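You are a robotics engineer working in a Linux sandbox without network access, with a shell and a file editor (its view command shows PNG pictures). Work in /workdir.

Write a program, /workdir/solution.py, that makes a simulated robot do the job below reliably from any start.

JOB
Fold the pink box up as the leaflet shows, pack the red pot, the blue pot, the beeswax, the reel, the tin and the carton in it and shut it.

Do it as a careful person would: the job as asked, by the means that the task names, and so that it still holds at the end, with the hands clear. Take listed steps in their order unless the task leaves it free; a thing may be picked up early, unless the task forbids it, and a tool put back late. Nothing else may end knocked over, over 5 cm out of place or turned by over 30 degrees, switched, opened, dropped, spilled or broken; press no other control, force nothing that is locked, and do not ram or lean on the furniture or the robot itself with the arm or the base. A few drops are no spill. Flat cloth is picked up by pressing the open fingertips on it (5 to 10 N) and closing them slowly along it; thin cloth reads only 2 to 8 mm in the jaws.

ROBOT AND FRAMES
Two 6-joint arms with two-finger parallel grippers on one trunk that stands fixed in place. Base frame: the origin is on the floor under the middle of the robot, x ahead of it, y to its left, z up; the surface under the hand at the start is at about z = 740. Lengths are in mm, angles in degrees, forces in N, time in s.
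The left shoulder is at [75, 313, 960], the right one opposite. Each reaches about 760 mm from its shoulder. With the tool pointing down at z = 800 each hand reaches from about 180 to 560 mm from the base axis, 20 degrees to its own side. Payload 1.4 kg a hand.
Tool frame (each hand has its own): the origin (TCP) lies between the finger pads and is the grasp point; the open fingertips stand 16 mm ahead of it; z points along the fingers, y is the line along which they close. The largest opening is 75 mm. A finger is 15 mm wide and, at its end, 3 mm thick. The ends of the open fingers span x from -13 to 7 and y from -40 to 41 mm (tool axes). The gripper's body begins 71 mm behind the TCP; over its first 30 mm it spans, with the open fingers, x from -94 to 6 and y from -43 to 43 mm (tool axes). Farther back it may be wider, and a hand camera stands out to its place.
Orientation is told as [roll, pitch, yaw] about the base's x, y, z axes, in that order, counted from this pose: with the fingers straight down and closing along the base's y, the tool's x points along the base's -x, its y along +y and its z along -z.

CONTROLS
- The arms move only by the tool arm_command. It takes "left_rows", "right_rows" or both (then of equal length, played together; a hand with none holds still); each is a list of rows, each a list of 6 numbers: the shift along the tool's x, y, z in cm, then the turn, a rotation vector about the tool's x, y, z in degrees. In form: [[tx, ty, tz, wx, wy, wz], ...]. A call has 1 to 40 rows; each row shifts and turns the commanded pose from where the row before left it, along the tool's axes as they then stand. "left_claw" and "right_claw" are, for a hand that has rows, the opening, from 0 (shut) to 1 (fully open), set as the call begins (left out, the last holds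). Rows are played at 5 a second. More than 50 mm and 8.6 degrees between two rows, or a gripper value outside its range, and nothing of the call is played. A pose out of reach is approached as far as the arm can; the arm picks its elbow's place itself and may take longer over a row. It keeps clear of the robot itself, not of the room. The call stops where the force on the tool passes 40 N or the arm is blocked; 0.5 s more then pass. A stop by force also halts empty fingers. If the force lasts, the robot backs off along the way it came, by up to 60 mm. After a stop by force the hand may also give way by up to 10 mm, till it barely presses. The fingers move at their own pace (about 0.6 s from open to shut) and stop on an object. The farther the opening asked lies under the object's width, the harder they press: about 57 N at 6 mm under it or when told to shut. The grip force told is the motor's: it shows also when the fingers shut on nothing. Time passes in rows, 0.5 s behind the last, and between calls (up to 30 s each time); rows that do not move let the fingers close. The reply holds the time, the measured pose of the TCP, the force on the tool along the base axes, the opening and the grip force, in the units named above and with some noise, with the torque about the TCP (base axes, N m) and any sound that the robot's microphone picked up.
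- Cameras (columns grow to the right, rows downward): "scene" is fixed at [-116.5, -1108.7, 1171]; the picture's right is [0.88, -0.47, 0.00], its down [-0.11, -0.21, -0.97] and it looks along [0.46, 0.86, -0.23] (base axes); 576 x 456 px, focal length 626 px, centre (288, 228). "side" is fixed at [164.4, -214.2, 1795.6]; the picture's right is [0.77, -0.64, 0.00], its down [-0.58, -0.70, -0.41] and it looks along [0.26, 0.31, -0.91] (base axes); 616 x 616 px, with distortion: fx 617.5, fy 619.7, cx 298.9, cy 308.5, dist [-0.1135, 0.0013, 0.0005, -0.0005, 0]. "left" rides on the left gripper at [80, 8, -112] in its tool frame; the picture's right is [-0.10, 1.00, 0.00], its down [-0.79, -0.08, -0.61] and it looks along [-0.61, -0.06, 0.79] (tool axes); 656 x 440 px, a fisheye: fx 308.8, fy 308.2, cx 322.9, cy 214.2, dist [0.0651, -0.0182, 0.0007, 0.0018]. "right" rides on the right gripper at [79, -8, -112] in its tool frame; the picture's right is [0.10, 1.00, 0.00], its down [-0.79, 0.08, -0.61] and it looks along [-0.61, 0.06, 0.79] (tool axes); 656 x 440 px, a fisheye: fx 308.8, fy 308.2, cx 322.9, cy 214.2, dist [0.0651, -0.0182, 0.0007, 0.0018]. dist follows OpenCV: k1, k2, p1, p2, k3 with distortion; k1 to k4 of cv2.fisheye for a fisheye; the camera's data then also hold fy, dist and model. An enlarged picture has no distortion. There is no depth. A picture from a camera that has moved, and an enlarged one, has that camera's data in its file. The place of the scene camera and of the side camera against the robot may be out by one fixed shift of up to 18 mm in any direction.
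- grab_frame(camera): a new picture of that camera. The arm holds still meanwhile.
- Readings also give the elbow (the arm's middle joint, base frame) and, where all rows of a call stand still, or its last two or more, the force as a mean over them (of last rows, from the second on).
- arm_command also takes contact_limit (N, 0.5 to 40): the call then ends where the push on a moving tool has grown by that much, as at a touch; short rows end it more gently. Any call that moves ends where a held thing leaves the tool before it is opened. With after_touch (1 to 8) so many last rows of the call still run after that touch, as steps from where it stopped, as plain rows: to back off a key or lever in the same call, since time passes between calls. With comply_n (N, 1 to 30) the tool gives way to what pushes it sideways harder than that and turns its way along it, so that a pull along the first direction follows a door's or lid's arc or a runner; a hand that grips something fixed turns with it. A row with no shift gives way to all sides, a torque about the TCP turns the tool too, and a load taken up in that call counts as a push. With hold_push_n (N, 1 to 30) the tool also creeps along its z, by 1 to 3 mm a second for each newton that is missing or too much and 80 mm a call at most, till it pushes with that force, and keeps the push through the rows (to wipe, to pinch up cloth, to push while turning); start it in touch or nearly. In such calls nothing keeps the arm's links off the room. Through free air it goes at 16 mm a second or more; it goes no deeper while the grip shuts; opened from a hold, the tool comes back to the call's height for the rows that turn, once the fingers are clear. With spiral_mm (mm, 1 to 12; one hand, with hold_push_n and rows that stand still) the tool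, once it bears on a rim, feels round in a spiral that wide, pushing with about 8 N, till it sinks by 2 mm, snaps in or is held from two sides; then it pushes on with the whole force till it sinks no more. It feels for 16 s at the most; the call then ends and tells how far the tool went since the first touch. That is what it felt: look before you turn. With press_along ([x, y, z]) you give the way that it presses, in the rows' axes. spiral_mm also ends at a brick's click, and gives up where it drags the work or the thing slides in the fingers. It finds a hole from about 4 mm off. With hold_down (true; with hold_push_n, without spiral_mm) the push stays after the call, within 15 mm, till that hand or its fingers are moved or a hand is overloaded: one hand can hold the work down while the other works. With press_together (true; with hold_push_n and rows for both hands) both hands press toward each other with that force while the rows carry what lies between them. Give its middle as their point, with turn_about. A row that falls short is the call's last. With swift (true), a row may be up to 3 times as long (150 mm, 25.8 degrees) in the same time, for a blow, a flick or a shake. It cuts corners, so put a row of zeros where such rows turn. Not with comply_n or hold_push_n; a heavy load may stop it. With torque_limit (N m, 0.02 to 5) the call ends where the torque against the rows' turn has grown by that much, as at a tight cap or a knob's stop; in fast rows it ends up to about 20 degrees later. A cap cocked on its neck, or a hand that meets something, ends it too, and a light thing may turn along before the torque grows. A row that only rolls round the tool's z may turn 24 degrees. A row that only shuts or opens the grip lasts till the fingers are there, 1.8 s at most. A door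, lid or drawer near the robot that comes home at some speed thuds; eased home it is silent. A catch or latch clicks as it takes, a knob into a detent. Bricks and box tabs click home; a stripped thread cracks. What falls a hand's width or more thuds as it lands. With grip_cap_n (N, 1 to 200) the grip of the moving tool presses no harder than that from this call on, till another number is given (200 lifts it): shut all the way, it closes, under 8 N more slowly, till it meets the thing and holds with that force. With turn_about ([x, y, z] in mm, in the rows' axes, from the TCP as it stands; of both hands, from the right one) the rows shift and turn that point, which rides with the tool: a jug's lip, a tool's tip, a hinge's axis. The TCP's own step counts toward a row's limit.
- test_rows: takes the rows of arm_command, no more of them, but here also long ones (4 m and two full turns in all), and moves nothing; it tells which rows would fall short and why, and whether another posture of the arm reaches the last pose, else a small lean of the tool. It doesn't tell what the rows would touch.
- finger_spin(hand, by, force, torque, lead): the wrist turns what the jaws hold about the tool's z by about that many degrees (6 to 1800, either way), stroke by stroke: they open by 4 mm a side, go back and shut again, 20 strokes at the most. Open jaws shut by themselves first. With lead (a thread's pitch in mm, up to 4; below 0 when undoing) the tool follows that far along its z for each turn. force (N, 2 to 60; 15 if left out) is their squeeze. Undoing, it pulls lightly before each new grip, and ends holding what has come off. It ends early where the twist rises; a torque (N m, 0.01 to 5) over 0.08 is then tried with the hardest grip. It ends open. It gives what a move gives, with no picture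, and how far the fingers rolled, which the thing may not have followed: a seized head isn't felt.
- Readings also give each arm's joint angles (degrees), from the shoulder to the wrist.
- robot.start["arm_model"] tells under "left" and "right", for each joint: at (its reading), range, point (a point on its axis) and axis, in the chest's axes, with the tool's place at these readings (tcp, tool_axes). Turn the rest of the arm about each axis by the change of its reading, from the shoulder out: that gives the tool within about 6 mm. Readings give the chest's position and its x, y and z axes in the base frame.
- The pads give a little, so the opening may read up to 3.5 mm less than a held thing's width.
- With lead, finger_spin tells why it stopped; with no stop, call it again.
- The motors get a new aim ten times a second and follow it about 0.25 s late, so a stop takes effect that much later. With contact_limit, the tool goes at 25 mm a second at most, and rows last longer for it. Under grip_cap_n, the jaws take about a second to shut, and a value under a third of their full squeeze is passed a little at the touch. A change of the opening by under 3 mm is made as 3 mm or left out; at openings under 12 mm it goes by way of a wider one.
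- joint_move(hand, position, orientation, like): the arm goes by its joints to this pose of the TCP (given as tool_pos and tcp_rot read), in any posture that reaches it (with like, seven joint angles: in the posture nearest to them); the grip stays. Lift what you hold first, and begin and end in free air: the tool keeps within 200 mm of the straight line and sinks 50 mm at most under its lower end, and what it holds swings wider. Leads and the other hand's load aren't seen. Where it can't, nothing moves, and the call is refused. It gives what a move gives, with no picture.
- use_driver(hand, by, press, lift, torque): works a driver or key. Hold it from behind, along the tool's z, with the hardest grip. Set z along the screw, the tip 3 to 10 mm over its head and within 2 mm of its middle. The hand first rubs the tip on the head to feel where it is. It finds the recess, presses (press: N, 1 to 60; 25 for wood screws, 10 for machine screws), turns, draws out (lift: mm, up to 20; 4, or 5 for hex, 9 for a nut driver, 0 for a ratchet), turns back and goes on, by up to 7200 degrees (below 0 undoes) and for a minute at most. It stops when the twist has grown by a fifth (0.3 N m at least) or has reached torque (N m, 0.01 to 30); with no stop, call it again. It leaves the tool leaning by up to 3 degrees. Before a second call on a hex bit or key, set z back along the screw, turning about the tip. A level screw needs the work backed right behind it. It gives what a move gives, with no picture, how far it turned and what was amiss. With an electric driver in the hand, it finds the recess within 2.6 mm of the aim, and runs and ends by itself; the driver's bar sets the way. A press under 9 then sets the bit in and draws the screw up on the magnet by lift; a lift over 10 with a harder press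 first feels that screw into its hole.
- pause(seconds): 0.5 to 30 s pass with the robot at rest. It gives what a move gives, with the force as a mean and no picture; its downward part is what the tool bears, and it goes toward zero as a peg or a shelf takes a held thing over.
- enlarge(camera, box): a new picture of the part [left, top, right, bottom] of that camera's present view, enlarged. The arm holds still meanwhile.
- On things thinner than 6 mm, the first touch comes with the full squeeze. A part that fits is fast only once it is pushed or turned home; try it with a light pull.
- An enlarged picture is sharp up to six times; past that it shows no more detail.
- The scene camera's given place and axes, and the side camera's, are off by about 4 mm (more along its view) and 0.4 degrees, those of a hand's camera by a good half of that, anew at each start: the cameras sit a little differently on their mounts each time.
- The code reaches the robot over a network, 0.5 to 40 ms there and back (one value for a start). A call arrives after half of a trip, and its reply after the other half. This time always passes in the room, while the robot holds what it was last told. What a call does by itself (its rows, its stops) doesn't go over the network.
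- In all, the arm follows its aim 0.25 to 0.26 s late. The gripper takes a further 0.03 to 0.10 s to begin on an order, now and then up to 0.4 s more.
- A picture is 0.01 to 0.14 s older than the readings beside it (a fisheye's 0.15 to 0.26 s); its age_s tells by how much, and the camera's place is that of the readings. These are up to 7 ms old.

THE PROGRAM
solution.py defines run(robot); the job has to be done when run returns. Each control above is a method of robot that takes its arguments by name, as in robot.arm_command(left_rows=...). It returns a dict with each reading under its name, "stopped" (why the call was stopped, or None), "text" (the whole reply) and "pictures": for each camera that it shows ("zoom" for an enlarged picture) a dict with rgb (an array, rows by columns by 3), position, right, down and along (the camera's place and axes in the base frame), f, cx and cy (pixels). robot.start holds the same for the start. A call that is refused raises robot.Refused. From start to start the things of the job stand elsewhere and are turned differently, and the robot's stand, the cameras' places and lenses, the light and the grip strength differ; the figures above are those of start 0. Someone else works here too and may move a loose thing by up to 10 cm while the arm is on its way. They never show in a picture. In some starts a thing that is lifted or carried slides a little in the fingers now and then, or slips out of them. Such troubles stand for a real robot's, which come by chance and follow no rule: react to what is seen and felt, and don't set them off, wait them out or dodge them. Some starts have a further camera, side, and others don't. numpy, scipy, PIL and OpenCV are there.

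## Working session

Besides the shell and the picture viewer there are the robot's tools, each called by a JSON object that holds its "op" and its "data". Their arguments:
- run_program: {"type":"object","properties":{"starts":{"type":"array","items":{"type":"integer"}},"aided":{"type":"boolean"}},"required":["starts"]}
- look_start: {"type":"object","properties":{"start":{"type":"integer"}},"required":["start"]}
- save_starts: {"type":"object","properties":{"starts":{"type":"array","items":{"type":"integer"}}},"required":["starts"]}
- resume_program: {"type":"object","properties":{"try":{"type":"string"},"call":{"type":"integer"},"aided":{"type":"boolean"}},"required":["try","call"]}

Start 0 reads:
time_s: 0.0
left_tool_pos: [306.6, 550.3, 953.3]
left_tcp_rot: [1.0, -0.1, 0.2]
left_wrist_force: [0.1, 0.4, -0.1]
left_ft_torque: [0.04, 0.03, 0.0]
left_opening: 75.0
left_grip_force: 0.1
left_joint angles: [-40.5, 24.3, 0.0, 81.1, 73.9, 90.6, -40.2]
left_elbow: [157.9, 383.0, 1201.0]
right_tool_pos: [276.7, -443.2, 1002.9]
right_tcp_rot: [-0.8, -0.1, -0.3]
right_wrist_force: [0.9, -0.2, -0.1]
right_ft_torque: [-0.02, -0.02, -0.04]
right_opening: 75.0
right_grip_force: 0.1
right_joint angles: [-28.4, 5.3, 0.0, 93.8, 80.4, 90.6, -28.2]
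right_elbow: [98.8, -320.9, 1222.8]
chest position: [-0.0, -0.0, 960.0]
chest axes: [[1.0, -0.0002, 0.0], [0.0002, 1.0, 0.0], [0.0, 0.0, 1.0]]
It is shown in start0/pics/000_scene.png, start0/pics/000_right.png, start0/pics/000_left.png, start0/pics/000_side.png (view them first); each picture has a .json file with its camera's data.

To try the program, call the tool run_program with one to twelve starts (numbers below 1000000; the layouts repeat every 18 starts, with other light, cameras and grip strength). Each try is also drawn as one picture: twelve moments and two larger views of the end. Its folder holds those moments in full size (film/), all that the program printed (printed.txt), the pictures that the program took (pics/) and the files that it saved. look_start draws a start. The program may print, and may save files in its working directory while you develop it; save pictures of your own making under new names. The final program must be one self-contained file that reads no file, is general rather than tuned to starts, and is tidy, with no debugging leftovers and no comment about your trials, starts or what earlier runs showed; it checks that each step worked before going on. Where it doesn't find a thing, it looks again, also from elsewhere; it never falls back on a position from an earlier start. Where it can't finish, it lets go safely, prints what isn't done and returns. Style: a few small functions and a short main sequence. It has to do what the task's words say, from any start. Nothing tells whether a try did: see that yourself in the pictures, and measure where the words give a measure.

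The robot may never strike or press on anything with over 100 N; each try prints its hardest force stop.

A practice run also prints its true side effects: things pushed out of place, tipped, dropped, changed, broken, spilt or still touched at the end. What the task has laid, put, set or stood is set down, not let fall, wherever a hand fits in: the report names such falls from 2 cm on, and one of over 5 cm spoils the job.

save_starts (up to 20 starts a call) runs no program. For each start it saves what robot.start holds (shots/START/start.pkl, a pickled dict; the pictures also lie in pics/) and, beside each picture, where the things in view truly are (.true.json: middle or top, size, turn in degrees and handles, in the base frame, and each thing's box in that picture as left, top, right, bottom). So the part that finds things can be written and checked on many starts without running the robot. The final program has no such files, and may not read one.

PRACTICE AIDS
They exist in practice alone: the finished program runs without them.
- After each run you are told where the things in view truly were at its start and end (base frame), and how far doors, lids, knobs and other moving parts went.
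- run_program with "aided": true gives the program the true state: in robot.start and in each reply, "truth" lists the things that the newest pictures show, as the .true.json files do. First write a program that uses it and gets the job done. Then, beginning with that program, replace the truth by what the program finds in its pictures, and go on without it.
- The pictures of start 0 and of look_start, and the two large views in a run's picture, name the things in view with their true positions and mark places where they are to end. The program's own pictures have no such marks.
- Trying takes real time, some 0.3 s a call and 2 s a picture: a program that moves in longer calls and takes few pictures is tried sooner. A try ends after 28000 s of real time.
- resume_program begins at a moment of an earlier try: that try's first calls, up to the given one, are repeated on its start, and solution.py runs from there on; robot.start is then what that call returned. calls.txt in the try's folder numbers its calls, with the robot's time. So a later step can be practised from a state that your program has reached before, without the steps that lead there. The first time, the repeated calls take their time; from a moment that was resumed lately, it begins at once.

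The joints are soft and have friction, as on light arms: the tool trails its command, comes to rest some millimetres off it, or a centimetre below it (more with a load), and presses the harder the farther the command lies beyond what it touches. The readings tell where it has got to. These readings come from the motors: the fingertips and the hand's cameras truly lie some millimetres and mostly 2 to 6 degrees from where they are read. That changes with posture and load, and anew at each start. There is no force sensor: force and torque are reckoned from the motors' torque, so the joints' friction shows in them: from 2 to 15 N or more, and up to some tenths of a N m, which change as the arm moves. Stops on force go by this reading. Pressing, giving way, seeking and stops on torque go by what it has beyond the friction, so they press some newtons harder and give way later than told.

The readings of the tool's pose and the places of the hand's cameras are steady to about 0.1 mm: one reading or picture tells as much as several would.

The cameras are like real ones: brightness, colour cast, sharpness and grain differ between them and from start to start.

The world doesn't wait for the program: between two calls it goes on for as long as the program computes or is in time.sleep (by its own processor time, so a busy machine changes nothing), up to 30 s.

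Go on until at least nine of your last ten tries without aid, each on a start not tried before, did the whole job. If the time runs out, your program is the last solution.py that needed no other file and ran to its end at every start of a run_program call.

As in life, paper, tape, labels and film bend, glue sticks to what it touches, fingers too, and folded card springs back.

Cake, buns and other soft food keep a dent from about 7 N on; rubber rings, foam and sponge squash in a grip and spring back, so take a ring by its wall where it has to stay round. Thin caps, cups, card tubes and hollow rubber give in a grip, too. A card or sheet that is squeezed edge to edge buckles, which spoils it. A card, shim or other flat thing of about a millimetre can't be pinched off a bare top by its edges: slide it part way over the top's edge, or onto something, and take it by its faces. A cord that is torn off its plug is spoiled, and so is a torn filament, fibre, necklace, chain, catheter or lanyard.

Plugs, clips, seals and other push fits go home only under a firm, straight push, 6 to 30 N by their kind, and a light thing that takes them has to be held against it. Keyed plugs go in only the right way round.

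```bash
cd /workdir; ls -laR . | head -50; cat start0/pics/*.json; nproc; free -g; python3 -V
```

```text
.:
total 16
drwxr-xr-x  4 agent agent 4096 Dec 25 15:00 .
drwxr-xr-x 22 root  root  4096 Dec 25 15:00 ..
drwxr-xr-x  2 agent agent 4096 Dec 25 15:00 pics
drwxr-xr-x  3 agent agent 4096 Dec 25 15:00 start0

./pics:
total 8
drwxr-xr-x 2 agent agent 4096 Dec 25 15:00 .
drwxr-xr-x 4 agent agent 4096 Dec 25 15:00 ..

./start0:
total 12
drwxr-xr-x 3 agent agent 4096 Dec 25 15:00 .
drwxr-xr-x 4 agent agent 4096 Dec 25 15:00 ..
drwxr-xr-x 2 agent agent 4096 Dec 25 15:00 pics

./start0/pics:
total 1768
drwxr-xr-x 2 agent agent   4096 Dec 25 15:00 .
drwxr-xr-x 3 agent agent   4096 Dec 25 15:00 ..
-rw-r--r-- 1 agent agent    272 Jan  1  1970 000_left.json
-rw-r--r-- 1 agent agent 402096 Jan  1  1970 000_left.png
-rw-r--r-- 1 agent agent    274 Jan  1  1970 000_right.json
-rw-r--r-- 1 agent agent 425082 Jan  1  1970 000_right.png
-rw-r--r-- 1 agent agent    199 Jan  1  1970 000_scene.json
-rw-r--r-- 1 agent agent 417385 Jan  1  1970 000_scene.png
-rw-r--r-- 1 agent agent    276 Jan  1  1970 000_side.json
-rw-r--r-- 1 agent agent 533716 Jan  1  1970 000_side.png
{"position": [226.5, 555.4, 1065.2], "right": [0.0921, 0.9956, 0.0176], "down": [0.7863, -0.0835, 0.6122], "along": [0.6109, -0.0426, -0.7905], "f": 308.8, "cx": 322.9, "cy": 214.2, "fy": 308.2, "dist": [0.0651, -0.0182, 0.0007, 0.0018], "model": "fisheye", "age_s": 0.19}{"position": [197.4, -448.2, 1114.7], "right": [-0.0937, 0.9955, -0.0134], "down": [0.7864, 0.0823, 0.6122], "along": [0.6106, 0.0469, -0.7906], "f": 308.8, "cx": 322.9, "cy": 214.2, "fy": 308.2, "dist": [0.0651, -0.0182, 0.0007, 0.0018], "model": "fisheye", "age_s": 0.192}{"position": [-116.5, -1108.7, 1171.0], "right": [0.8837, -0.4681, 0.0], "down": [-0.1087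, -0.2053, -0.9726], "along": [0.4553, 0.8595, -0.2323], "f": 626.4, "cx": 288.0, "cy": 228.0, "age_s": 0.046}{"position": [164.4, -214.2, 1795.6], "right": [0.7696, -0.6385, 0.0], "down": [-0.5829, -0.7025, -0.4083], "along": [0.2607, 0.3142, -0.9128], "f": 617.5, "cx": 298.9, "cy": 308.5, "fy": 619.7, "dist": [-0.1135, 0.0013, 0.0005, -0.0005, 0], "model": "radial", "age_s": 0.013}2
               total        used        free      shared  buff/cache   available
Mem:               3           0           3           0           0           3
Swap:              0           0           0
Python 3.13.15
```

View /workdir/start0/pics/000_scene.png

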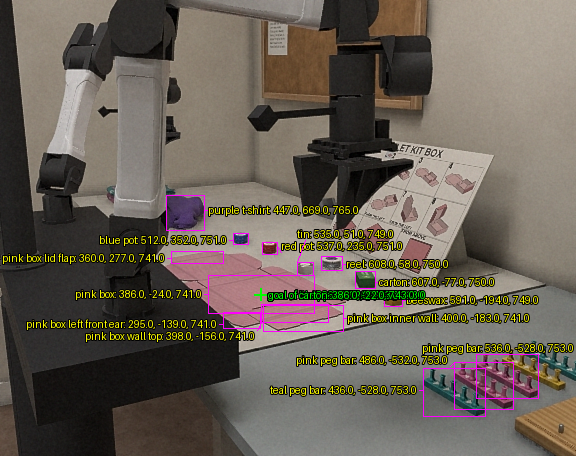

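View /workdir/start0/pics/000_side.png

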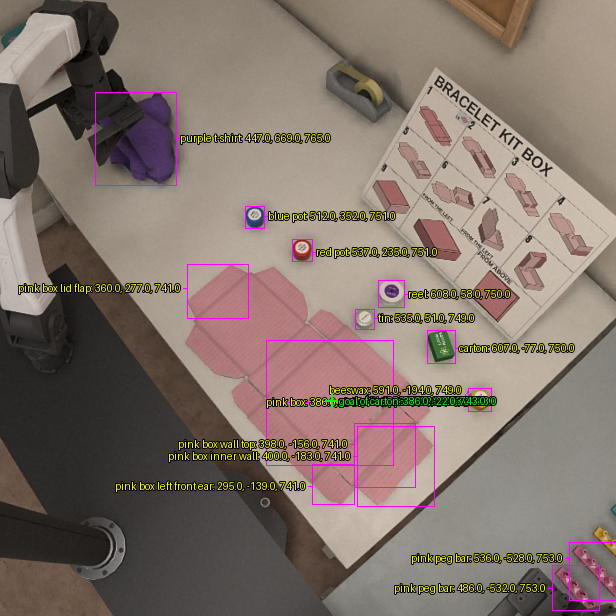

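View /workdir/start0/pics/000_left.png

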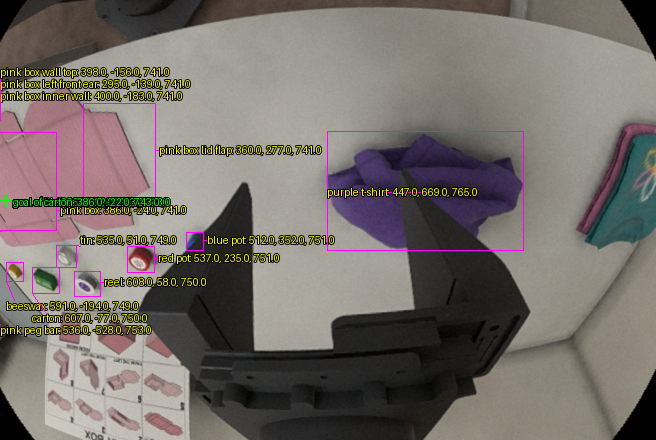

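View /workdir/start0/pics/000_right.png

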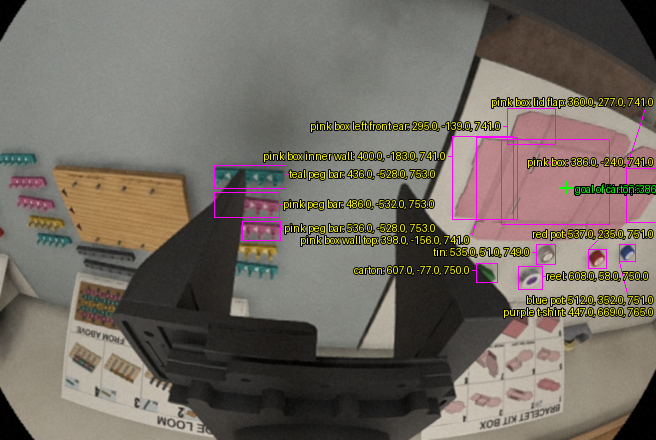

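{"op": "save_starts", "data": {"starts": [0,1,2,3,4,5,6,7,8,9,10,11,12,13,14,15,16,17]}}

```text
shots/0: start.pkl, pics/000_scene.true.json, pics/000_right.true.json, pics/000_left.true.json, pics/000_side.true.json
shots/1: start.pkl, pics/000_scene.true.json, pics/000_right.true.json, pics/000_left.true.json, pics/000_side.true.json
shots/2: start.pkl, pics/000_scene.true.json, pics/000_right.true.json, pics/000_left.true.json, pics/000_side.true.json
shots/3: start.pkl, pics/000_scene.true.json, pics/000_right.true.json, pics/000_left.true.json, pics/000_side.true.json
shots/4: start.pkl, pics/000_scene.true.json, pics/000_right.true.json, pics/000_left.true.json, pics/000_side.true.json
shots/5: start.pkl, pics/000_scene.true.json, pics/000_right.true.json, pics/000_left.true.json, pics/000_side.true.json
shots/6: start.pkl, pics/000_scene.true.json, pics/000_right.true.json, pics/000_left.true.json, pics/000_side.true.json
shots/7: start.pkl, pics/000_scene.true.json, pics/000_right.true.json, pics/000_left.true.json, pics/000_side.true.json
shots/8: start.pkl, pics/000_scene.true.json, pics/000_right.true.json, pics/000_left.true.json, pics/000_side.true.json
shots/9: start.pkl, pics/000_scene.true.json, pics/000_right.true.json, pics/000_left.true.json, pics/000_side.true.json
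shots/10: start.pkl, pics/000_scene.true.json, pics/000_right.true.json, pics/000_left.true.json, pics/000_side.true.json
shots/11: start.pkl, pics/000_scene.true.json, pics/000_right.true.json, pics/000_left.true.json, pics/000_side.true.json
shots/12: start.pkl, pics/000_scene.true.json, pics/000_right.true.json, pics/000_left.true.json, pics/000_side.true.json
shots/13: start.pkl, pics/000_scene.true.json, pics/000_right.true.json, pics/000_left.true.json, pics/000_side.true.json
shots/14: start.pkl, pics/000_scene.true.json, pics/000_right.true.json, pics/000_left.true.json, pics/000_side.true.json
shots/15: start.pkl, pics/000_scene.true.json, pics/000_right.true.json, pics/000_left.true.json, pics/000_side.true.json
shots/16: start.pkl, pics/000_scene.true.json, pics/000_right.true.json, pics/000_left.true.json, pics/000_side.true.json
shots/17: start.pkl, pics/000_scene.true.json, pics/000_right.true.json, pics/000_left.true.json, pics/000_side.true.json
```

```bash
cd /workdir; ls shots/0 shots/0/pics; cat shots/0/pics/000_side.true.json; echo; python3 -c "
import pickle
d=pickle.load(open('shots/0/start.pkl','rb'))
for k,v in d.items():
    if k=='pictures':
        for c,p in v.items(): print(c,{a:(b if a!='rgb' else b.shape) for a,b in p.items()})
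    else: print(k,':',v)
"; pip list 2>/dev/null
```

```text
shots/0:
pics
start.pkl

shots/0/pics:
000_left.json
000_left.png
000_left.true.json
000_right.json
000_right.png
000_right.true.json
000_scene.json
000_scene.png
000_scene.true.json
000_side.json
000_side.png
000_side.true.json
{"time_s": 0.0, "things": [{"name": "pink box", "centre": [386.0, -24.0, 741.0], "size": [153.0, 163.0, 3.0], "yaw": 5.0, "tilt": 0, "foot_top_z": [740.0, 743.0], "box": [266, 340, 393, 465]}, {"name": "red pot", "centre": [537.0, 235.0, 751.0], "size": [38.0, 38.0, 22.0], "yaw": -177.0, "tilt": 0, "foot_top_z": [740.0, 762.0], "box": [292, 239, 312, 261]}, {"name": "pink box inside", "top": [386.0, -22.0, 743.0], "size": [126.0, 126.0], "yaw": 5.0}, {"name": "blue pot", "centre": [512.0, 352.0, 751.0], "size": [38.0, 38.0, 22.0], "yaw": 20.0, "tilt": 0, "foot_top_z": [740.0, 762.0], "box": [245, 206, 264, 228]}, {"name": "beeswax", "centre": [591.0, -194.0, 749.0], "size": [35.0, 40.0, 18.0], "yaw": 19.0, "tilt": 0, "foot_top_z": [740.0, 758.0], "box": [468, 388, 491, 411]}, {"name": "reel", "centre": [608.0, 58.0, 750.0], "size": [46.0, 46.0, 20.0], "yaw": 126.0, "tilt": 0, "foot_top_z": [740.0, 760.0], "box": [378, 280, 404, 307]}, {"name": "tin", "centre": [535.0, 51.0, 749.0], "size": [35.0, 35.0, 19.0], "yaw": -180.0, "tilt": 0, "foot_top_z": [740.0, 759.0], "box": [355, 309, 374, 329]}, {"name": "carton", "centre": [607.0, -77.0, 750.0], "size": [50.0, 34.0, 21.0], "yaw": 64.0, "tilt": 0, "foot_top_z": [740.0, 761.0], "box": [427, 330, 455, 363]}, {"name": "purple t-shirt", "centre": [447.0, 669.0, 765.0], "corners": [[552.0, 754.0, 744.0], [395.0, 778.0, 744.0], [383.0, 581.0, 748.0], [449.0, 550.0, 758.0]], "top_z": 814.0, "own_corners": [[380.0, 667.0, 742.0], [446.0, 644.0,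 767.0], [424.0, 749.0, 741.0], [426.0, 591.0, 741.0]], "lies_open": 0.2, "neck": [517.0, 741.0, 741.0], "box": [95, 92, 176, 185]}, {"name": "teal peg bar", "centre": [436.0, -528.0, 753.0], "size": [99.0, 16.0, 26.0], "yaw": -87.0, "tilt": 0, "foot_top_z": [740.0, 766.0]}, {"name": "pink peg bar", "centre": [486.0, -532.0, 753.0], "size": [99.0, 16.0, 26.0], "yaw": 88.0, "tilt": 0, "foot_top_z": [740.0, 766.0], "box": [552, 565, 599, 610]}, {"name": "pink box lid flap", "centre": [360.0, 277.0, 741.0], "handles": [[359.0, 290.0, 741.0]], "moves": "turns", "axis": [1.0, 0.09, 0.0], "pivot": [362.0, 258.0, 741.0], "now": 0.0, "shut_open": [90.0, 0.0], "box": [187, 264, 248, 318]}, {"name": "pink peg bar", "centre": [536.0, -528.0, 753.0], "size": [99.0, 16.0, 26.0], "yaw": -89.0, "tilt": 0, "foot_top_z": [740.0, 766.0], "box": [569, 542, 622, 600]}, {"name": "pink box inner wall", "centre": [400.0, -183.0, 741.0], "handles": [[401.0, -199.0, 741.0]], "moves": "turns", "axis": [-1.0, -0.09, 0.0], "pivot": [398.0, -159.0, 741.0], "now": 0.0, "shut_open": [90.0, 0.0], "box": [357, 426, 434, 506]}, {"name": "pink box left front ear", "centre": [295.0, -139.0, 741.0], "handles": [[307.0, -161.0, 741.0]], "moves": "turns", "axis": [-1.0, -0.09, 0.0], "pivot": [292.0, -110.0, 741.0], "now": -0.0, "shut_open": [90.0, 0.0], "box": [312, 464, 354, 504]}, {"name": "pink box wall top", "centre": [398.0, -156.0, 741.0], "moves": "turns", "axis": [-1.0, -0.09, 0.0], "pivot": [397.0, -153.0, 741.0], "now": -0.0, "shut_open": [90.0, 0.0], "box": [354, 423, 415, 487]}]}
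stopped : None
text : time_s: 0.0
left_tool_pos: [306.6, 550.3, 953.3]
left_tcp_rot: [1.0, -0.1, 0.2]
left_wrist_force: [0.1, 0.4, -0.1]
left_ft_torque: [0.04, 0.03, 0.0]
left_opening: 75.0
left_grip_force: 0.1
left_joint angles: [-40.5, 24.3, 0.0, 81.1, 73.9, 90.6, -40.2]
left_elbow: [157.9, 383.0, 1201.0]
right_tool_pos: [276.7, -443.2, 1002.9]
right_tcp_rot: [-0.8, -0.1, -0.3]
right_wrist_force: [0.9, -0.2, -0.1]
right_ft_torque: [-0.02, -0.02, -0.04]
right_opening: 75.0
right_grip_force: 0.1
right_joint angles: [-28.4, 5.3, 0.0, 93.8, 80.4, 90.6, -28.2]
right_elbow: [98.8, -320.9, 1222.8]
chest position: [-0.0, -0.0, 960.0]
chest axes: [[1.0, -0.0002, 0.0], [0.0002, 1.0, 0.0], [0.0, 0.0, 1.0]]
time_s : 0.0
left_tool_pos : [306.6, 550.3, 953.3]
left_tcp_rot : [1.0, -0.1, 0.2]
left_wrist_force : [0.1, 0.4, -0.1]
left_ft_torque : [0.04, 0.03, 0.0]
left_opening : 75.0
left_grip_force : 0.1
left_joint angles : [-40.5, 24.3, 0.0, 81.1, 73.9, 90.6, -40.2]
left_elbow : [157.9, 383.0, 1201.0]
right_tool_pos : [276.7, -443.2, 1002.9]
right_tcp_rot : [-0.8, -0.1, -0.3]
right_wrist_force : [0.9, -0.2, -0.1]
right_ft_torque : [-0.02, -0.02, -0.04]
right_opening : 75.0
right_grip_force : 0.1
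right_joint angles : [-28.4, 5.3, 0.0, 93.8, 80.4, 90.6, -28.2]
right_elbow : [98.8, -320.9, 1222.8]
chest position : [-0.0, -0.0, 960.0]
chest axes : [[1.0, -0.0002, 0.0], [0.0002, 1.0, 0.0], [0.0, 0.0, 1.0]]
scene {'position': array([ -116.5, -1108.7,  1171. ]), 'right': array([ 0.8837, -0.4681,  0.    ]), 'down': array([-0.1087, -0.2053, -0.9726]), 'along': array([ 0.4553,  0.8595, -0.2323]), 'f': 626.4, 'cx': 288.0, 'cy': 228.0, 'age_s': 0.046, 'rgb': (456, 576, 3)}
right {'position': array([ 197.4, -448.2, 1114.7]), 'right': array([-0.0937,  0.9955, -0.0134]), 'down': array([0.7864, 0.0823, 0.6122]), 'along': array([ 0.6106,  0.0469, -0.7906]), 'f': 308.8, 'cx': 322.9, 'cy': 214.2, 'fy': 308.2, 'dist': array([ 0.0651, -0.0182,  0.0007,  0.0018]), 'model': 'fisheye', 'age_s': 0.192, 'rgb': (440, 656, 3)}
left {'position': array([ 226.5,  555.4, 1065.2]), 'right': array([0.0921, 0.9956, 0.0176]), 'down': array([ 0.7863, -0.0835,  0.6122]), 'along': array([ 0.6109, -0.0426, -0.7905]), 'f': 308.8, 'cx': 322.9, 'cy': 214.2, 'fy': 308.2, 'dist': array([ 0.0651, -0.0182,  0.0007,  0.0018]), 'model': 'fisheye', 'age_s': 0.19, 'rgb': (440, 656, 3)}
side {'position': array([ 164.4, -214.2, 1795.6]), 'right': array([ 0.7696, -0.6385,  0.    ]), 'down': array([-0.5829, -0.7025, -0.4083]), 'along': array([ 0.2607,  0.3142, -0.9128]), 'f': 617.5, 'cx': 298.9, 'cy': 308.5, 'fy': 619.7, 'dist': array([-0.1135,  0.0013,  0.0005, -0.0005,  0.    ]), 'model': 'radial', 'age_s': 0.013, 'rgb': (616, 616, 3)}
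arm_model : {'left': {'at': [-40.5, 24.26, 0.0, 81.08, 73.95, 90.64, -40.24], 'range': [[-148.0, 173.0], [-88.0, 118.0], [0.0, 0.0], [2.0, 175.0], [-88.0, 88.0], [2.0, 178.0], [-118.0, 118.0]], 'point': [[60.0, 300.0, -40.9], [75.2, 313.0, 0.0], [75.2, 313.0, 0.0], [157.7, 383.4, 240.7], [349.5, 547.2, 233.7], [380.2, 573.4, 160.2], [350.2, 548.4, 124.4]], 'axis': [[0.0, 0.0, -1.0], [-0.6494, 0.7605, 0.0], [0.0, 0.0, 0.0], [-0.6494, 0.7605, 0.0], [-0.6494, 0.7605, 0.0], [0.7604, 0.6493, 0.0124], [-0.0021, -0.0166, 0.9999]], 'slides': [False, False, False, False, False, False, False], 'tcp': [306.5, 550.3, -6.6], 'tool_axes': [[-1.0, -0.0045, -0.0022], [-0.0045, 0.9999, 0.0166], [0.0021, 0.0166, -0.9999]]}, 'right': {'at': [-28.42, 5.31, 0.0, 93.81, 80.39, 90.64, -28.15], 'range': [[-148.0, 173.0], [-88.0, 118.0], [0.0, 0.0], [2.0, 175.0], [-88.0, 88.0], [2.0, 178.0], [-118.0, 118.0]], 'point': [[60.0, -300.0, -40.9], [77.6, -309.5, 0.0], [77.6, -309.5, 0.0], [99.1, -321.1, 262.9], [320.2, -440.8, 283.3], [355.5, -459.9, 209.6], [320.8, -441.6, 174.0]], 'axis': [[0.0, 0.0, 1.0], [0.4759, 0.8795, 0.0], [0.0, 0.0, 0.0], [0.4759, 0.8795, 0.0], [0.4759, 0.8795, 0.0], [-0.8795, 0.4759, -0.0085], [0.0021, -0.0138, -0.9999]], 'slides': [False, False, False, False, False, False, False], 'tcp': [277.1, -443.2, 42.9], 'tool_axes': [[-1.0, 0.0046, -0.0022], [0.0047, 0.9999, -0.0138], [0.0021, -0.0138, -0.9999]]}}
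```

```bash
cd /workdir; cat > summ.py <<'E'
import pickle,json,glob,sys
for s in range(18):
    d=pickle.load(open(f'shots/{s}/start.pkl','rb'))
    print('---',s,list(d['pictures']),d['left_tool_pos'],d['right_tool_pos'],d['chest position'],d['chest axes'][0])
    th={}
    for f in glob.glob(f'shots/{s}/pics/*.true.json'):
        for t in json.load(open(f))['things']:
            th[t['name']]=t
    for n,t in th.items():
        if 'bar' in n: continue
        print('  ',n,t.get('centre',t.get('top')),t.get('size',''),t.get('yaw',''),t.get('pivot',''),t.get('axis',''),t.get('handles',''))
E
python3 summ.py | head -150
```

```text
--- 0 ['scene', 'right', 'left', 'side'] [306.6, 550.3, 953.3] [276.7, -443.2, 1002.9] [-0.0, -0.0, 960.0] [1.0, -0.0002, 0.0]
   pink box [386.0, -24.0, 741.0] [153.0, 163.0, 3.0] 5.0   
   red pot [537.0, 235.0, 751.0] [38.0, 38.0, 22.0] -177.0   
   pink box inside [386.0, -22.0, 743.0] [126.0, 126.0] 5.0   
   blue pot [512.0, 352.0, 751.0] [38.0, 38.0, 22.0] 20.0   
   beeswax [591.0, -194.0, 749.0] [35.0, 40.0, 18.0] 19.0   
   reel [608.0, 58.0, 750.0] [46.0, 46.0, 20.0] 126.0   
   tin [535.0, 51.0, 749.0] [35.0, 35.0, 19.0] -180.0   
   carton [607.0, -77.0, 750.0] [50.0, 34.0, 21.0] 64.0   
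   purple t-shirt [447.0, 669.0, 765.0]     
   pink box lid flap [360.0, 277.0, 741.0]   [362.0, 258.0, 741.0] [1.0, 0.09, 0.0] [[359.0, 290.0, 741.0]]
   pink box inner wall [400.0, -183.0, 741.0]   [398.0, -159.0, 741.0] [-1.0, -0.09, 0.0] [[401.0, -199.0, 741.0]]
   pink box left front ear [295.0, -139.0, 741.0]   [292.0, -110.0, 741.0] [-1.0, -0.09, 0.0] [[307.0, -161.0, 741.0]]
   pink box wall top [398.0, -156.0, 741.0]   [397.0, -153.0, 741.0] [-1.0, -0.09, 0.0] 
--- 1 ['scene', 'right', 'left', 'side'] [316.1, 103.0, 952.4] [250.5, -477.8, 996.4] [0.1, -0.0, 960.0] [1.0, -0.0002, 0.0]
   pink box [385.0, -34.0, 741.0] [153.0, 163.0, 3.0] -15.0   
   red pot [639.0, 81.0, 751.0] [38.0, 38.0, 22.0] -147.0   
   pink box inside [386.0, -32.0, 743.0] [126.0, 126.0] -15.0   
   blue pot [632.0, -15.0, 751.0] [38.0, 38.0, 22.0] 95.0   
   beeswax [605.0, -109.0, 749.0] [35.0, 40.0, 18.0] 114.0   
   reel [597.0, 172.0, 750.0] [46.0, 46.0, 20.0] -11.0   
   tin [530.0, -170.0, 749.0] [35.0, 35.0, 19.0] 162.0   
   carton [640.0, -225.0, 750.0] [50.0, 34.0, 21.0] 173.0   
   pink box left back ear [316.0, 94.0, 741.0]   [308.0, 68.0, 741.0] [0.97, -0.26, 0.0] [[330.0, 111.0, 741.0]]
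   pink box left lid wing [352.0, 192.0, 741.0]   [369.0, 184.0, 741.0] [0.26, 0.97, 0.0] [[342.0, 206.0, 741.0]]
   pink box back wall [413.0, 68.0, 741.0]   [406.0, 45.0, 741.0] [0.97, -0.26, 0.0] 
   pink box left side [288.0, -8.0, 741.0]   [311.0, -14.0, 741.0] [0.26, 0.97, 0.0] 
   pink box lid [439.0, 165.0, 741.0]   [419.0, 91.0, 741.0] [0.97, -0.26, 0.0] 
   pink box right back ear [510.0, 42.0, 741.0]   [503.0, 15.0, 741.0] [0.97, -0.26, 0.0] [[511.0, 63.0, 741.0]]
   pink box lid flap [464.0, 258.0, 741.0]   [459.0, 239.0, 741.0] [0.97, -0.26, 0.0] [[467.0, 270.0, 741.0]]
   pink box right lid wing [527.0, 145.0, 741.0]   [508.0, 147.0, 741.0] [-0.26, -0.97, 0.0] [[543.0, 152.0, 741.0]]
--- 2 ['scene', 'right', 'left', 'side'] [268.1, 48.8, 974.0] [326.1, -221.1, 974.8] [0.1, -0.2, 960.0] [1.0, -0.0002, 0.0]
   pink box [446.0, -51.0, 741.0] [153.0, 163.0, 3.0] -13.0   
   red pot [702.0, 137.0, 751.0] [38.0, 38.0, 22.0] 158.0   
   pink box inside [446.0, -49.0, 743.0] [126.0, 126.0] -13.0   
   blue pot [625.0, -87.0, 751.0] [38.0, 38.0, 22.0] 131.0   
   beeswax [581.0, -231.0, 749.0] [35.0, 40.0, 18.0] 137.0   
   reel [727.0, -65.0, 750.0] [46.0, 46.0, 20.0] 64.0   
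   tin [650.0, -266.0, 749.0] [35.0, 35.0, 19.0] -176.0   
   carton [575.0, -318.0, 750.0] [50.0, 34.0, 21.0] 4.0   
   pink box inner wall [409.0, -207.0, 741.0]   [415.0, -184.0, 741.0] [-0.97, 0.23, 0.0] [[406.0, -222.0, 741.0]]
   pink box left front ear [323.0, -133.0, 741.0]   [329.0, -104.0, 741.0] [-0.97, 0.23, 0.0] [[328.0, -157.0, 741.0]]
   pink box wall top [416.0, -181.0, 741.0]   [416.0, -177.0, 741.0] [-0.97, 0.23, 0.0] 
   pink box left back ear [372.0, 74.0, 741.0]   [365.0, 48.0, 741.0] [0.97, -0.23, 0.0] [[386.0, 92.0, 741.0]]
   pink box left side [348.0, -28.0, 741.0]   [371.0, -33.0, 741.0] [0.23, 0.97, 0.0] 
   pink box front wall [422.0, -154.0, 741.0]   [427.0, -130.0, 741.0] [-0.97, 0.23, 0.0] 
   pink box left lid wing [405.0, 174.0, 741.0]   [422.0, 166.0, 741.0] [0.23, 0.97, 0.0] [[394.0, 187.0, 741.0]]
   pink box back wall [470.0, 52.0, 741.0]   [464.0, 29.0, 741.0] [0.97, -0.23, 0.0] 
--- 3 ['scene', 'right', 'left', 'side'] [234.1, 497.1, 982.1] [321.7, -84.8, 952.8] [0.0, -0.1, 959.8] [1.0, 0.0, 0.0]
   pink box [401.0, 26.0, 741.0] [153.0, 163.0, 3.0] 29.0   
   red pot [600.0, 360.0, 751.0] [38.0, 38.0, 22.0] -87.0   
   pink box inside [400.0, 27.0, 743.0] [126.0, 126.0] 29.0   
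   blue pot [676.0, 117.0, 751.0] [38.0, 38.0, 22.0] 113.0   
   beeswax [611.0, -129.0, 749.0] [35.0, 40.0, 18.0] -129.0   
   reel [589.0, 82.0, 750.0] [46.0, 46.0, 20.0] 80.0   
   tin [605.0, 296.0, 749.0] [35.0, 35.0, 19.0] 70.0   
   carton [639.0, -10.0, 750.0] [50.0, 34.0, 21.0] -139.0   
   pink box left front ear [364.0, -117.0, 741.0]   [349.0, -92.0, 741.0] [-0.88, -0.48, 0.0] [[384.0, -132.0, 741.0]]
   pink box left side [312.0, -23.0, 741.0]   [333.0, -11.0, 741.0] [-0.48, 0.88, 0.0] 
   pink box front wall [451.0, -67.0, 741.0]   [440.0, -46.0, 741.0] [-0.88, -0.48, 0.0] 
   pink box wall top [465.0, -91.0, 741.0]   [463.0, -88.0, 741.0] [-0.88, -0.48, 0.0] 
   pink box inner wall [478.0, -115.0, 741.0]   [466.0, -94.0, 741.0] [-0.88, -0.48, 0.0] [[485.0, -128.0, 741.0]]
   pink box left back ear [262.0, 69.0, 741.0]   [274.0, 45.0, 741.0] [0.88, 0.48, 0.0] [[260.0, 92.0, 741.0]]
   pink box back wall [350.0, 118.0, 741.0]   [361.0, 97.0, 741.0] [0.88, 0.48, 0.0] 
   pink box right front ear [540.0, -20.0, 741.0]   [527.0, 6.0, 741.0] [-0.88, -0.48, 0.0] [[548.0, -42.0, 741.0]]
--- 4 ['scene', 'right', 'left', 'side'] [321.5, 85.4, 952.9] [245.9, -482.9, 997.2] [0.0, -0.1, 960.0] [1.0, -0.0002, 0.0]
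   pink box [369.0, -75.0, 741.0] [153.0, 163.0, 3.0] -10.0   
   red pot [560.0, 60.0, 751.0] [38.0, 38.0, 22.0] -143.0   
   pink box inside [369.0, -74.0, 743.0] [126.0, 126.0] -10.0   
   blue pot [561.0, -37.0, 751.0] [38.0, 38.0, 22.0] -4.0   
   beeswax [541.0, -313.0, 749.0] [35.0, 40.0, 18.0] 22.0   
   reel [577.0, 238.0, 750.0] [46.0, 46.0, 20.0] 22.0   
   tin [576.0, -145.0, 749.0] [35.0, 35.0, 19.0] -73.0   
   carton [666.0, -89.0, 750.0] [50.0, 34.0, 21.0] -138.0   
   pink box left back ear [288.0, 45.0, 741.0]   [283.0, 19.0, 741.0] [0.98, -0.17, 0.0] [[301.0, 64.0, 741.0]]
   pink box left lid wing [316.0, 146.0, 741.0]   [334.0, 140.0, 741.0] [0.17, 0.98, 0.0] [[305.0, 160.0, 741.0]]
   pink box back wall [387.0, 29.0, 741.0]   [383.0, 5.0, 741.0] [0.98, -0.17, 0.0] 
   pink box lid [405.0, 128.0, 741.0]   [391.0, 52.0, 741.0] [0.98, -0.17, 0.0] 
   pink box left side [270.0, -58.0, 741.0]   [294.0, -62.0, 741.0] [0.17, 0.98, 0.0] 
   pink box lid flap [421.0, 222.0, 741.0]   [418.0, 203.0, 741.0] [0.98, -0.17, 0.0] [[423.0, 234.0, 741.0]]
   pink box right lid wing [494.0, 115.0, 741.0]   [476.0, 115.0, 741.0] [-0.17, -0.98, 0.0] [[510.0, 124.0, 741.0]]
   pink box right back ear [486.0, 11.0, 741.0]   [482.0, -16.0, 741.0] [0.98, -0.17, 0.0] [[486.0, 32.0, 741.0]]
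--- 5 ['scene', 'right', 'left', 'side'] [329.1, 519.2, 952.9] [260.9, -462.5, 1001.6] [0.0, -0.0, 960.2] [1.0, -0.0002, 0.0]
   pink box [372.0, 26.0, 741.0] [153.0, 163.0, 3.0] -12.0   
   red pot [597.0, 183.0, 751.0] [38.0, 38.0, 22.0] -40.0   
   pink box inside [372.0, 28.0, 743.0] [126.0, 126.0] -12.0   
   blue pot [603.0, 39.0, 751.0] [38.0, 38.0, 22.0] 51.0   
   beeswax [510.0, -207.0, 749.0] [35.0, 40.0, 18.0] 157.0   
   reel [564.0, 111.0, 750.0] [46.0, 46.0, 20.0] 7.0   
   tin [611.0, -105.0, 749.0] [35.0, 35.0, 19.0] -166.0   
   carton [537.0, -111.0, 750.0] [50.0, 34.0, 21.0] -169.0   
   purple t-shirt [397.0, 669.0, 765.0]     
   pink box lid flap [433.0, 322.0, 741.0]   [429.0, 303.0, 741.0] [0.98, -0.2, 0.0] [[436.0, 334.0, 741.0]]
   pink box left lid wing [326.0, 250.0, 741.0]   [343.0, 243.0, 741.0] [0.2, 0.98, 0.0] [[315.0, 263.0, 741.0]]
   pink box lid [414.0, 228.0, 741.0]   [398.0, 153.0, 741.0] [0.98, -0.2, 0.0] 
--- 6 ['scene', 'right', 'left', 'side'] [364.0, 466.0, 950.4] [317.0, -233.4, 1028.2] [-0.0, 0.0, 959.9] [1.0, -0.0002, 0.0]
   pink box [391.0, -122.0, 741.0] [153.0, 163.0, 3.0] 20.0   
   red pot [603.0, -155.0, 751.0] [38.0, 38.0, 22.0] -132.0   
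   pink box inside [390.0, -120.0, 743.0] [126.0, 126.0] 20.0   
   blue pot [656.0, -3.0, 751.0] [38.0, 38.0, 22.0] -93.0   
   beeswax [564.0, -310.0, 749.0] [35.0, 40.0, 18.0] 87.0   
   reel [617.0, 156.0, 750.0] [46.0, 46.0, 20.0] 88.0   
   tin [617.0, -226.0, 749.0] [35.0, 35.0, 19.0] 75.0   
   carton [563.0, -53.0, 750.0] [50.0, 34.0, 21.0] -70.0   
   purple t-shirt [447.0, 519.0, 765.0]     
   pink box left front ear [333.0, -257.0, 741.0]   [323.0, -230.0, 741.0] [-0.94, -0.34, 0.0] [[350.0, -275.0, 741.0]]
   pink box left side [296.0, -156.0, 741.0]   [319.0, -148.0, 741.0] [-0.34, 0.94, 0.0] 
   pink box front wall [427.0, -221.0, 741.0]   [419.0, -198.0, 741.0] [-0.94, -0.34, 0.0] 
   pink box wall top [436.0, -247.0, 741.0]   [435.0, -243.0, 741.0] [-0.94, -0.34, 0.0] 
   pink box inner wall [446.0, -272.0, 741.0]   [438.0, -250.0, 741.0] [-0.94, -0.34, 0.0] [[451.0, -287.0, 741.0]]
   pink box left back ear [261.0, -57.0, 741.0]   [269.0, -83.0, 741.0] [0.94, 0.34, 0.0] [[263.0, -34.0, 741.0]]
   pink box right front ear [522.0, -188.0, 741.0]   [513.0, -161.0, 741.0] [-0.94, -0.34, 0.0] [[526.0, -211.0, 741.0]]
--- 7 ['scene', 'right', 'left', 'side'] [299.2, 152.0, 1016.1] [321.7, -532.3, 953.2] [0.1, 0.0, 960.1] [1.0, -0.0002, 0.0]
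   pink box [412.0, -73.0, 741.0] [153.0, 163.0, 3.0] 14.0   
   red pot [551.0, 137.0, 751.0] [38.0, 38.0, 22.0] 111.0   
   pink box inside [412.0, -72.0, 743.0] [126.0, 126.0] 14.0   
   blue pot [646.0, 150.0, 751.0] [38.0, 38.0, 22.0] 173.0   
   beeswax [608.0, -199.0, 749.0] [35.0, 40.0, 18.0] 101.0   
   reel [554.0, 213.0, 750.0] [46.0, 46.0, 20.0] -159.0   
   tin [645.0, -263.0, 749.0] [35.0, 35.0, 19.0] -57.0   
   carton [617.0, -20.0, 750.0] [50.0, 34.0, 21.0] -153.0   
   pink box left lid wing [275.0, 109.0, 741.0]   [293.0, 110.0, 741.0] [-0.24, 0.97, 0.0] [[259.0, 116.0, 741.0]]
   pink box lid [363.0, 127.0, 741.0]   [381.0, 53.0, 741.0] [0.97, 0.24, 0.0] 
   pink box lid flap [341.0, 220.0, 741.0]   [345.0, 201.0, 741.0] [0.97, 0.24, 0.0] [[338.0, 233.0, 741.0]]
   pink box right lid wing [451.0, 152.0, 741.0]   [433.0, 144.0, 741.0] [0.24, -0.97, 0.0] [[461.0, 165.0, 741.0]]
   pink box left back ear [290.0, 5.0, 741.0]   [295.0, -21.0, 741.0] [0.97, 0.24, 0.0] [[294.0, 28.0, 741.0]]
--- 8 ['scene', 'right', 'left', 'side'] [246.0, 481.7, 1008.9] [279.1, -441.5, 1012.3] [0.0, 0.1, 960.0] [1.0, -0.0002, 0.0]
   pink box [324.0, 175.0, 741.0] [153.0, 163.0, 3.0] 8.0   
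   red pot [560.0, 324.0, 751.0] [38.0, 38.0, 22.0] 172.0   
   pink box inside [324.0, 177.0, 743.0] [126.0, 126.0] 8.0   
   blue pot [518.0, -55.0, 751.0] [38.0, 38.0, 22.0] -170.0   
   beeswax [541.0, -195.0, 749.0] [35.0, 40.0, 18.0] 87.0   
   reel [422.0, -47.0, 750.0] [46.0, 46.0, 20.0] 11.0   
   tin [593.0, 135.0, 749.0] [35.0, 35.0, 19.0] 139.0   
   carton [611.0, -126.0, 750.0] [50.0, 34.0, 21.0] 103.0   
   pink box lid flap [283.0, 475.0, 741.0]   [285.0, 455.0, 741.0] [0.99, 0.14, 0.0] [[281.0, 487.0, 741.0]]
   pink box lid [296.0, 380.0, 741.0]   [306.0, 304.0, 741.0] [0.99, 0.14, 0.0] 
   pink box left lid wing [206.0, 371.0, 741.0]   [224.0, 370.0, 741.0] [-0.14, 0.99, 0.0] [[191.0, 380.0, 741.0]]
   pink box right lid wing [385.0, 395.0, 741.0]   [367.0, 390.0, 741.0] [0.14, -0.99, 0.0] [[397.0, 408.0, 741.0]]
   purple t-shirt [397.0, 669.0, 765.0]     
   pink box back wall [309.0, 280.0, 741.0]   [313.0, 256.0, 741.0] [0.99, 0.14, 0.0] 
--- 9 ['scene', 'right', 'left', 'side'] [266.2, 63.2, 997.7] [240.9, -485.1, 1000.0] [0.1, -0.1, 960.1] [1.0, -0.0002, 0.0]
   pink box [319.0, -103.0, 741.0] [153.0, 163.0, 3.0] -27.0   
   red pot [523.0, 231.0, 751.0] [38.0, 38.0, 22.0] -126.0   
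   pink box inside [319.0, -102.0, 743.0] [126.0, 126.0] -27.0   
   blue pot [585.0, 121.0, 751.0] [38.0, 38.0, 22.0] 155.0   
   beeswax [546.0, -232.0, 749.0] [35.0, 40.0, 18.0] -90.0   
   reel [559.0, -3.0, 750.0] [46.0, 46.0, 20.0] 125.0   
   tin [618.0, -243.0, 749.0] [35.0, 35.0, 19.0] -37.0   
   carton [573.0, -173.0, 750.0] [50.0, 34.0, 21.0] 151.0   
```

```bash
cd /workdir; python3 -c "
from PIL import Image
import pickle
ims=[]
W=Image.new('RGB',(616*3,616*2))
for i,s in enumerate(range(6)):
    d=pickle.load(open(f'shots/{s}/start.pkl','rb'))
    if 'side' in d['pictures']:
        W.paste(Image.fromarray(d['pictures']['side']['rgb']),(616*(i%3),616*(i//3)))
W.save('pics/m1.png')
"
```

```text
(no output)
```

View /workdir/pics/m1.png

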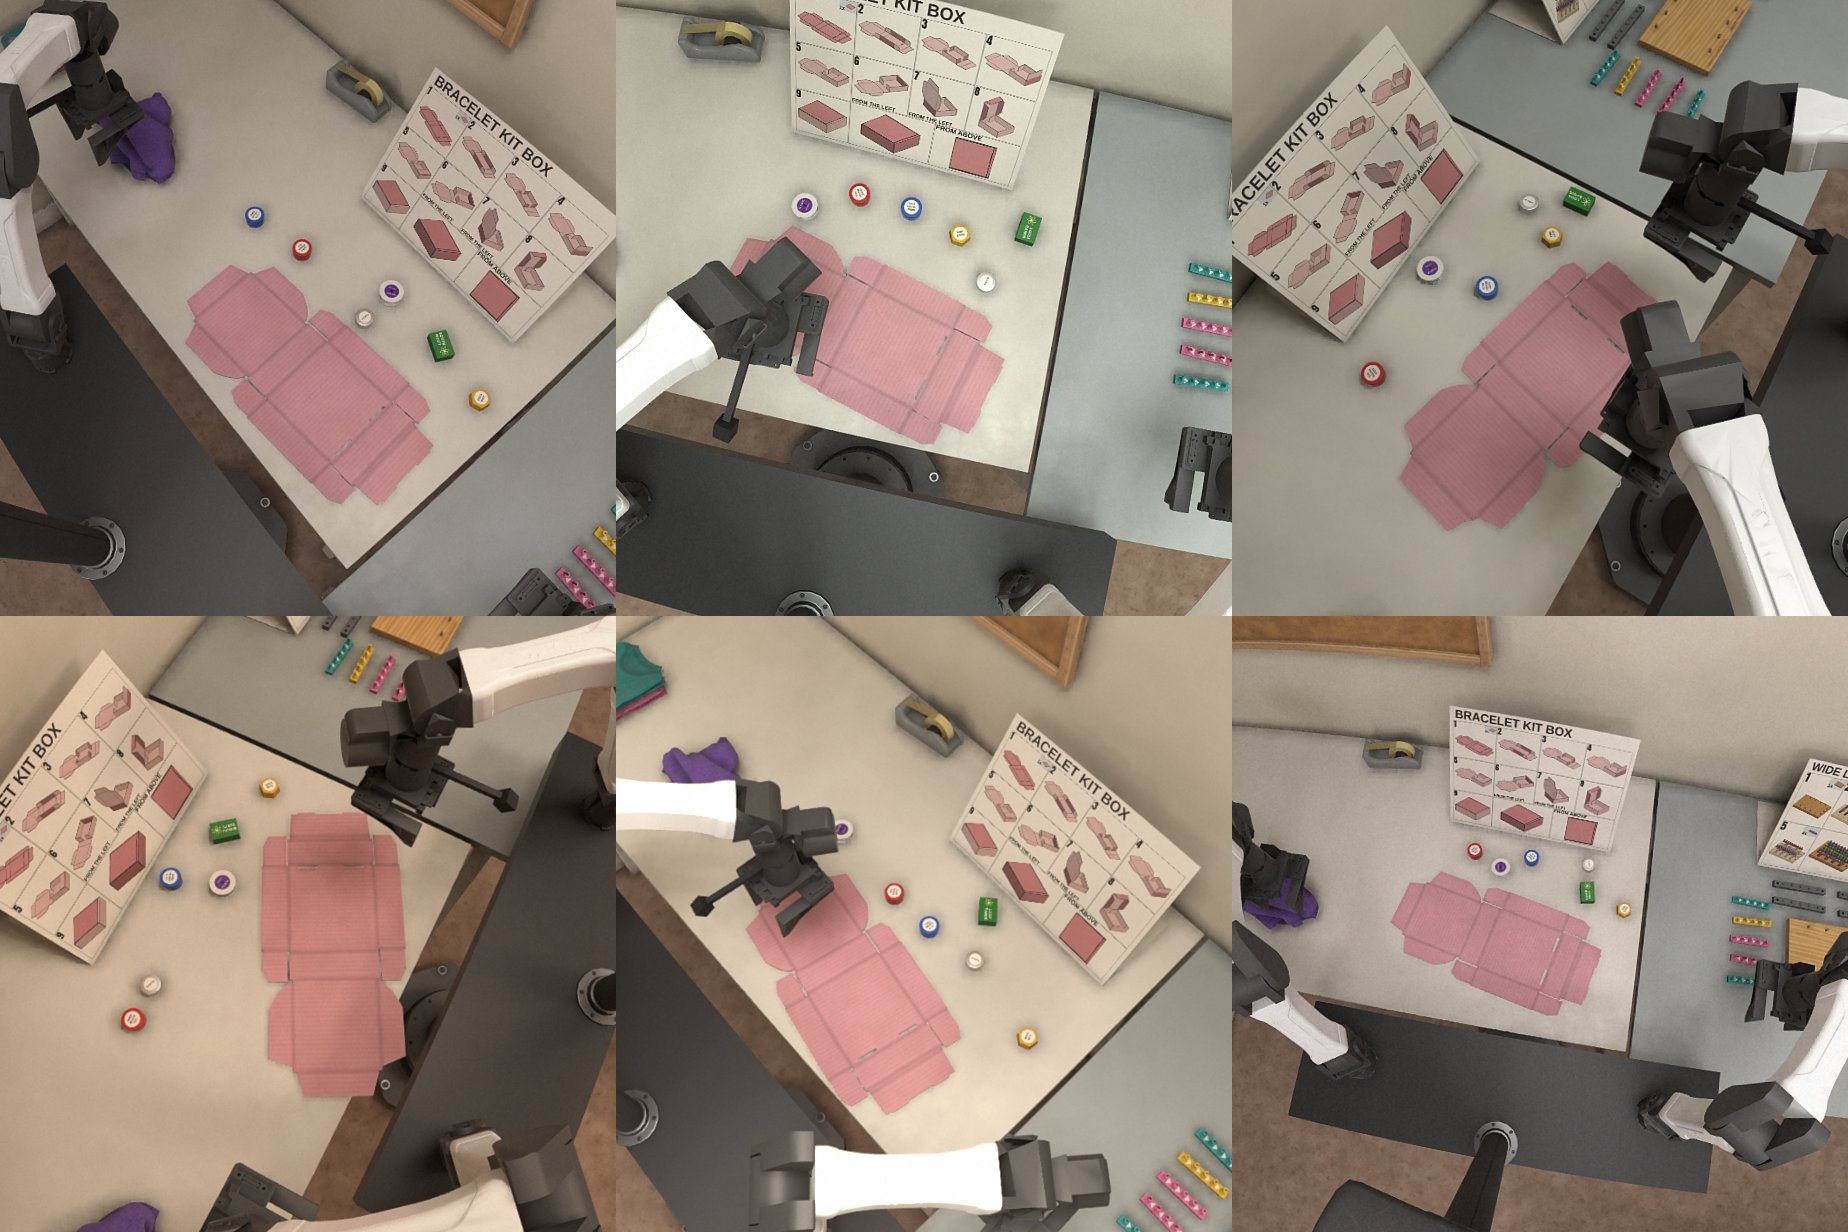

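```bash
cd /workdir; cat > summ.py <<'E'
import pickle,json,glob,sys
for s in range(18):
    d=pickle.load(open(f'shots/{s}/start.pkl','rb'))
    th={}
    for f in glob.glob(f'shots/{s}/pics/*.true.json'):
        for t in json.load(open(f))['things']:
            th[t['name']]=t
    b=th['pink box']
    print(s,'side' in d['pictures'],b['centre'][:2],b['size'],b['yaw'],' '.join(f"{n[:3]}{[int(v) for v in th[n]['centre'][:2]]}" for n in ['red pot','blue pot','beeswax','reel','tin','carton'] if n in th), [int(v) for v in d['pictures']['scene']['position']])
E
python3 summ.py
cat > solution.py <<'E'
import numpy as np
from PIL import Image
def run(robot):
    for i,b in enumerate([[170,0,450,200],[175,0,315,100],[305,10,450,120],[175,70,315,170],[305,80,445,200]]):
        r=robot.enlarge(camera='side',box=b)
    r=robot.enlarge(camera='side',box=[160,220,400,460])
    print(r['text'])
    print(robot.start['truth'])
E
```

```text
0 True [386.0, -24.0] [153.0, 163.0, 3.0] 5.0 red[537, 235] blu[512, 352] bee[591, -194] ree[608, 58] tin[535, 51] car[607, -77] [-116, -1108, 1171]
1 True [385.0, -34.0] [153.0, 163.0, 3.0] -15.0 red[639, 81] blu[632, -15] bee[605, -109] ree[597, 172] tin[530, -170] car[640, -225] [148, 705, 1097]
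2 True [446.0, -51.0] [153.0, 163.0, 3.0] -13.0 red[702, 137] blu[625, -87] bee[581, -231] ree[727, -65] tin[650, -266] car[575, -318] [218, 722, 1027]
3 True [401.0, 26.0] [153.0, 163.0, 3.0] 29.0 red[600, 360] blu[676, 117] bee[611, -129] ree[589, 82] tin[605, 296] car[639, -10] [210, -607, 1154]
4 True [369.0, -75.0] [153.0, 163.0, 3.0] -10.0 red[560, 60] blu[561, -37] bee[541, -313] ree[577, 238] tin[576, -145] car[666, -89] [278, 682, 1216]
5 True [372.0, 26.0] [153.0, 163.0, 3.0] -12.0 red[597, 183] blu[603, 39] bee[510, -207] ree[564, 111] tin[611, -105] car[537, -111] [-18, -755, 1236]
6 True [391.0, -122.0] [153.0, 163.0, 3.0] 20.0 red[603, -155] blu[656, -3] bee[564, -310] ree[617, 156] tin[617, -226] car[563, -53] [174, -712, 1216]
7 True [412.0, -73.0] [153.0, 163.0, 3.0] 14.0 red[551, 137] blu[646, 150] bee[608, -199] ree[554, 213] tin[645, -263] car[617, -20] [253, 711, 1124]
8 True [324.0, 175.0] [153.0, 163.0, 3.0] 8.0 red[560, 324] blu[518, -55] bee[541, -195] ree[422, -47] tin[593, 135] car[611, -126] [177, -895, 1091]
9 True [319.0, -103.0] [153.0, 163.0, 3.0] -27.0 red[523, 231] blu[585, 121] bee[546, -232] ree[559, -3] tin[618, -243] car[573, -173] [158, 669, 1202]
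10 True [385.0, -80.0] [153.0, 163.0, 3.0] 35.0 red[520, 87] blu[618, -32] bee[597, -348] ree[644, 39] tin[636, -142] car[597, -238] [95, -808, 1079]
11 True [307.0, 42.0] [153.0, 163.0, 3.0] -12.0 red[547, 51] blu[491, -21] bee[432, -231] ree[560, -120] tin[303, -294] car[479, -148] [142, -728, 1129]
12 True [285.0, -112.0] [153.0, 163.0, 3.0] -23.0 red[505, 179] blu[501, -157] bee[439, -246] ree[536, -9] tin[536, -76] car[546, -291] [572, -767, 1244]
13 True [424.0, -62.0] [153.0, 163.0, 3.0] 14.0 red[666, 247] blu[684, -33] bee[643, -243] ree[586, 102] tin[755, -243] car[690, -113] [170, -740, 1134]
14 True [288.0, -92.0] [153.0, 163.0, 3.0] 17.0 red[436, 96] blu[499, -81] bee[481, -156] ree[466, 20] tin[560, 40] car[500, -267] [719, -996, 1347]
15 True [404.0, 57.0] [153.0, 163.0, 3.0] 10.0 red[595, -12] blu[632, 244] bee[653, -191] ree[719, 375] tin[609, -107] car[610, 83] [41, 801, 1126]
16 True [462.0, -127.0] [153.0, 163.0, 3.0] -166.0 red[476, 275] blu[627, -89] bee[689, -218] ree[616, 245] tin[667, 145] car[596, 100] [-264, -967, 1369]
17 True [349.0, -269.0] [153.0, 163.0, 3.0] 24.0 red[406, 26] blu[499, -97] bee[435, -55] ree[482, 64] tin[568, -268] car[557, -331] [219, -902, 1136]
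```

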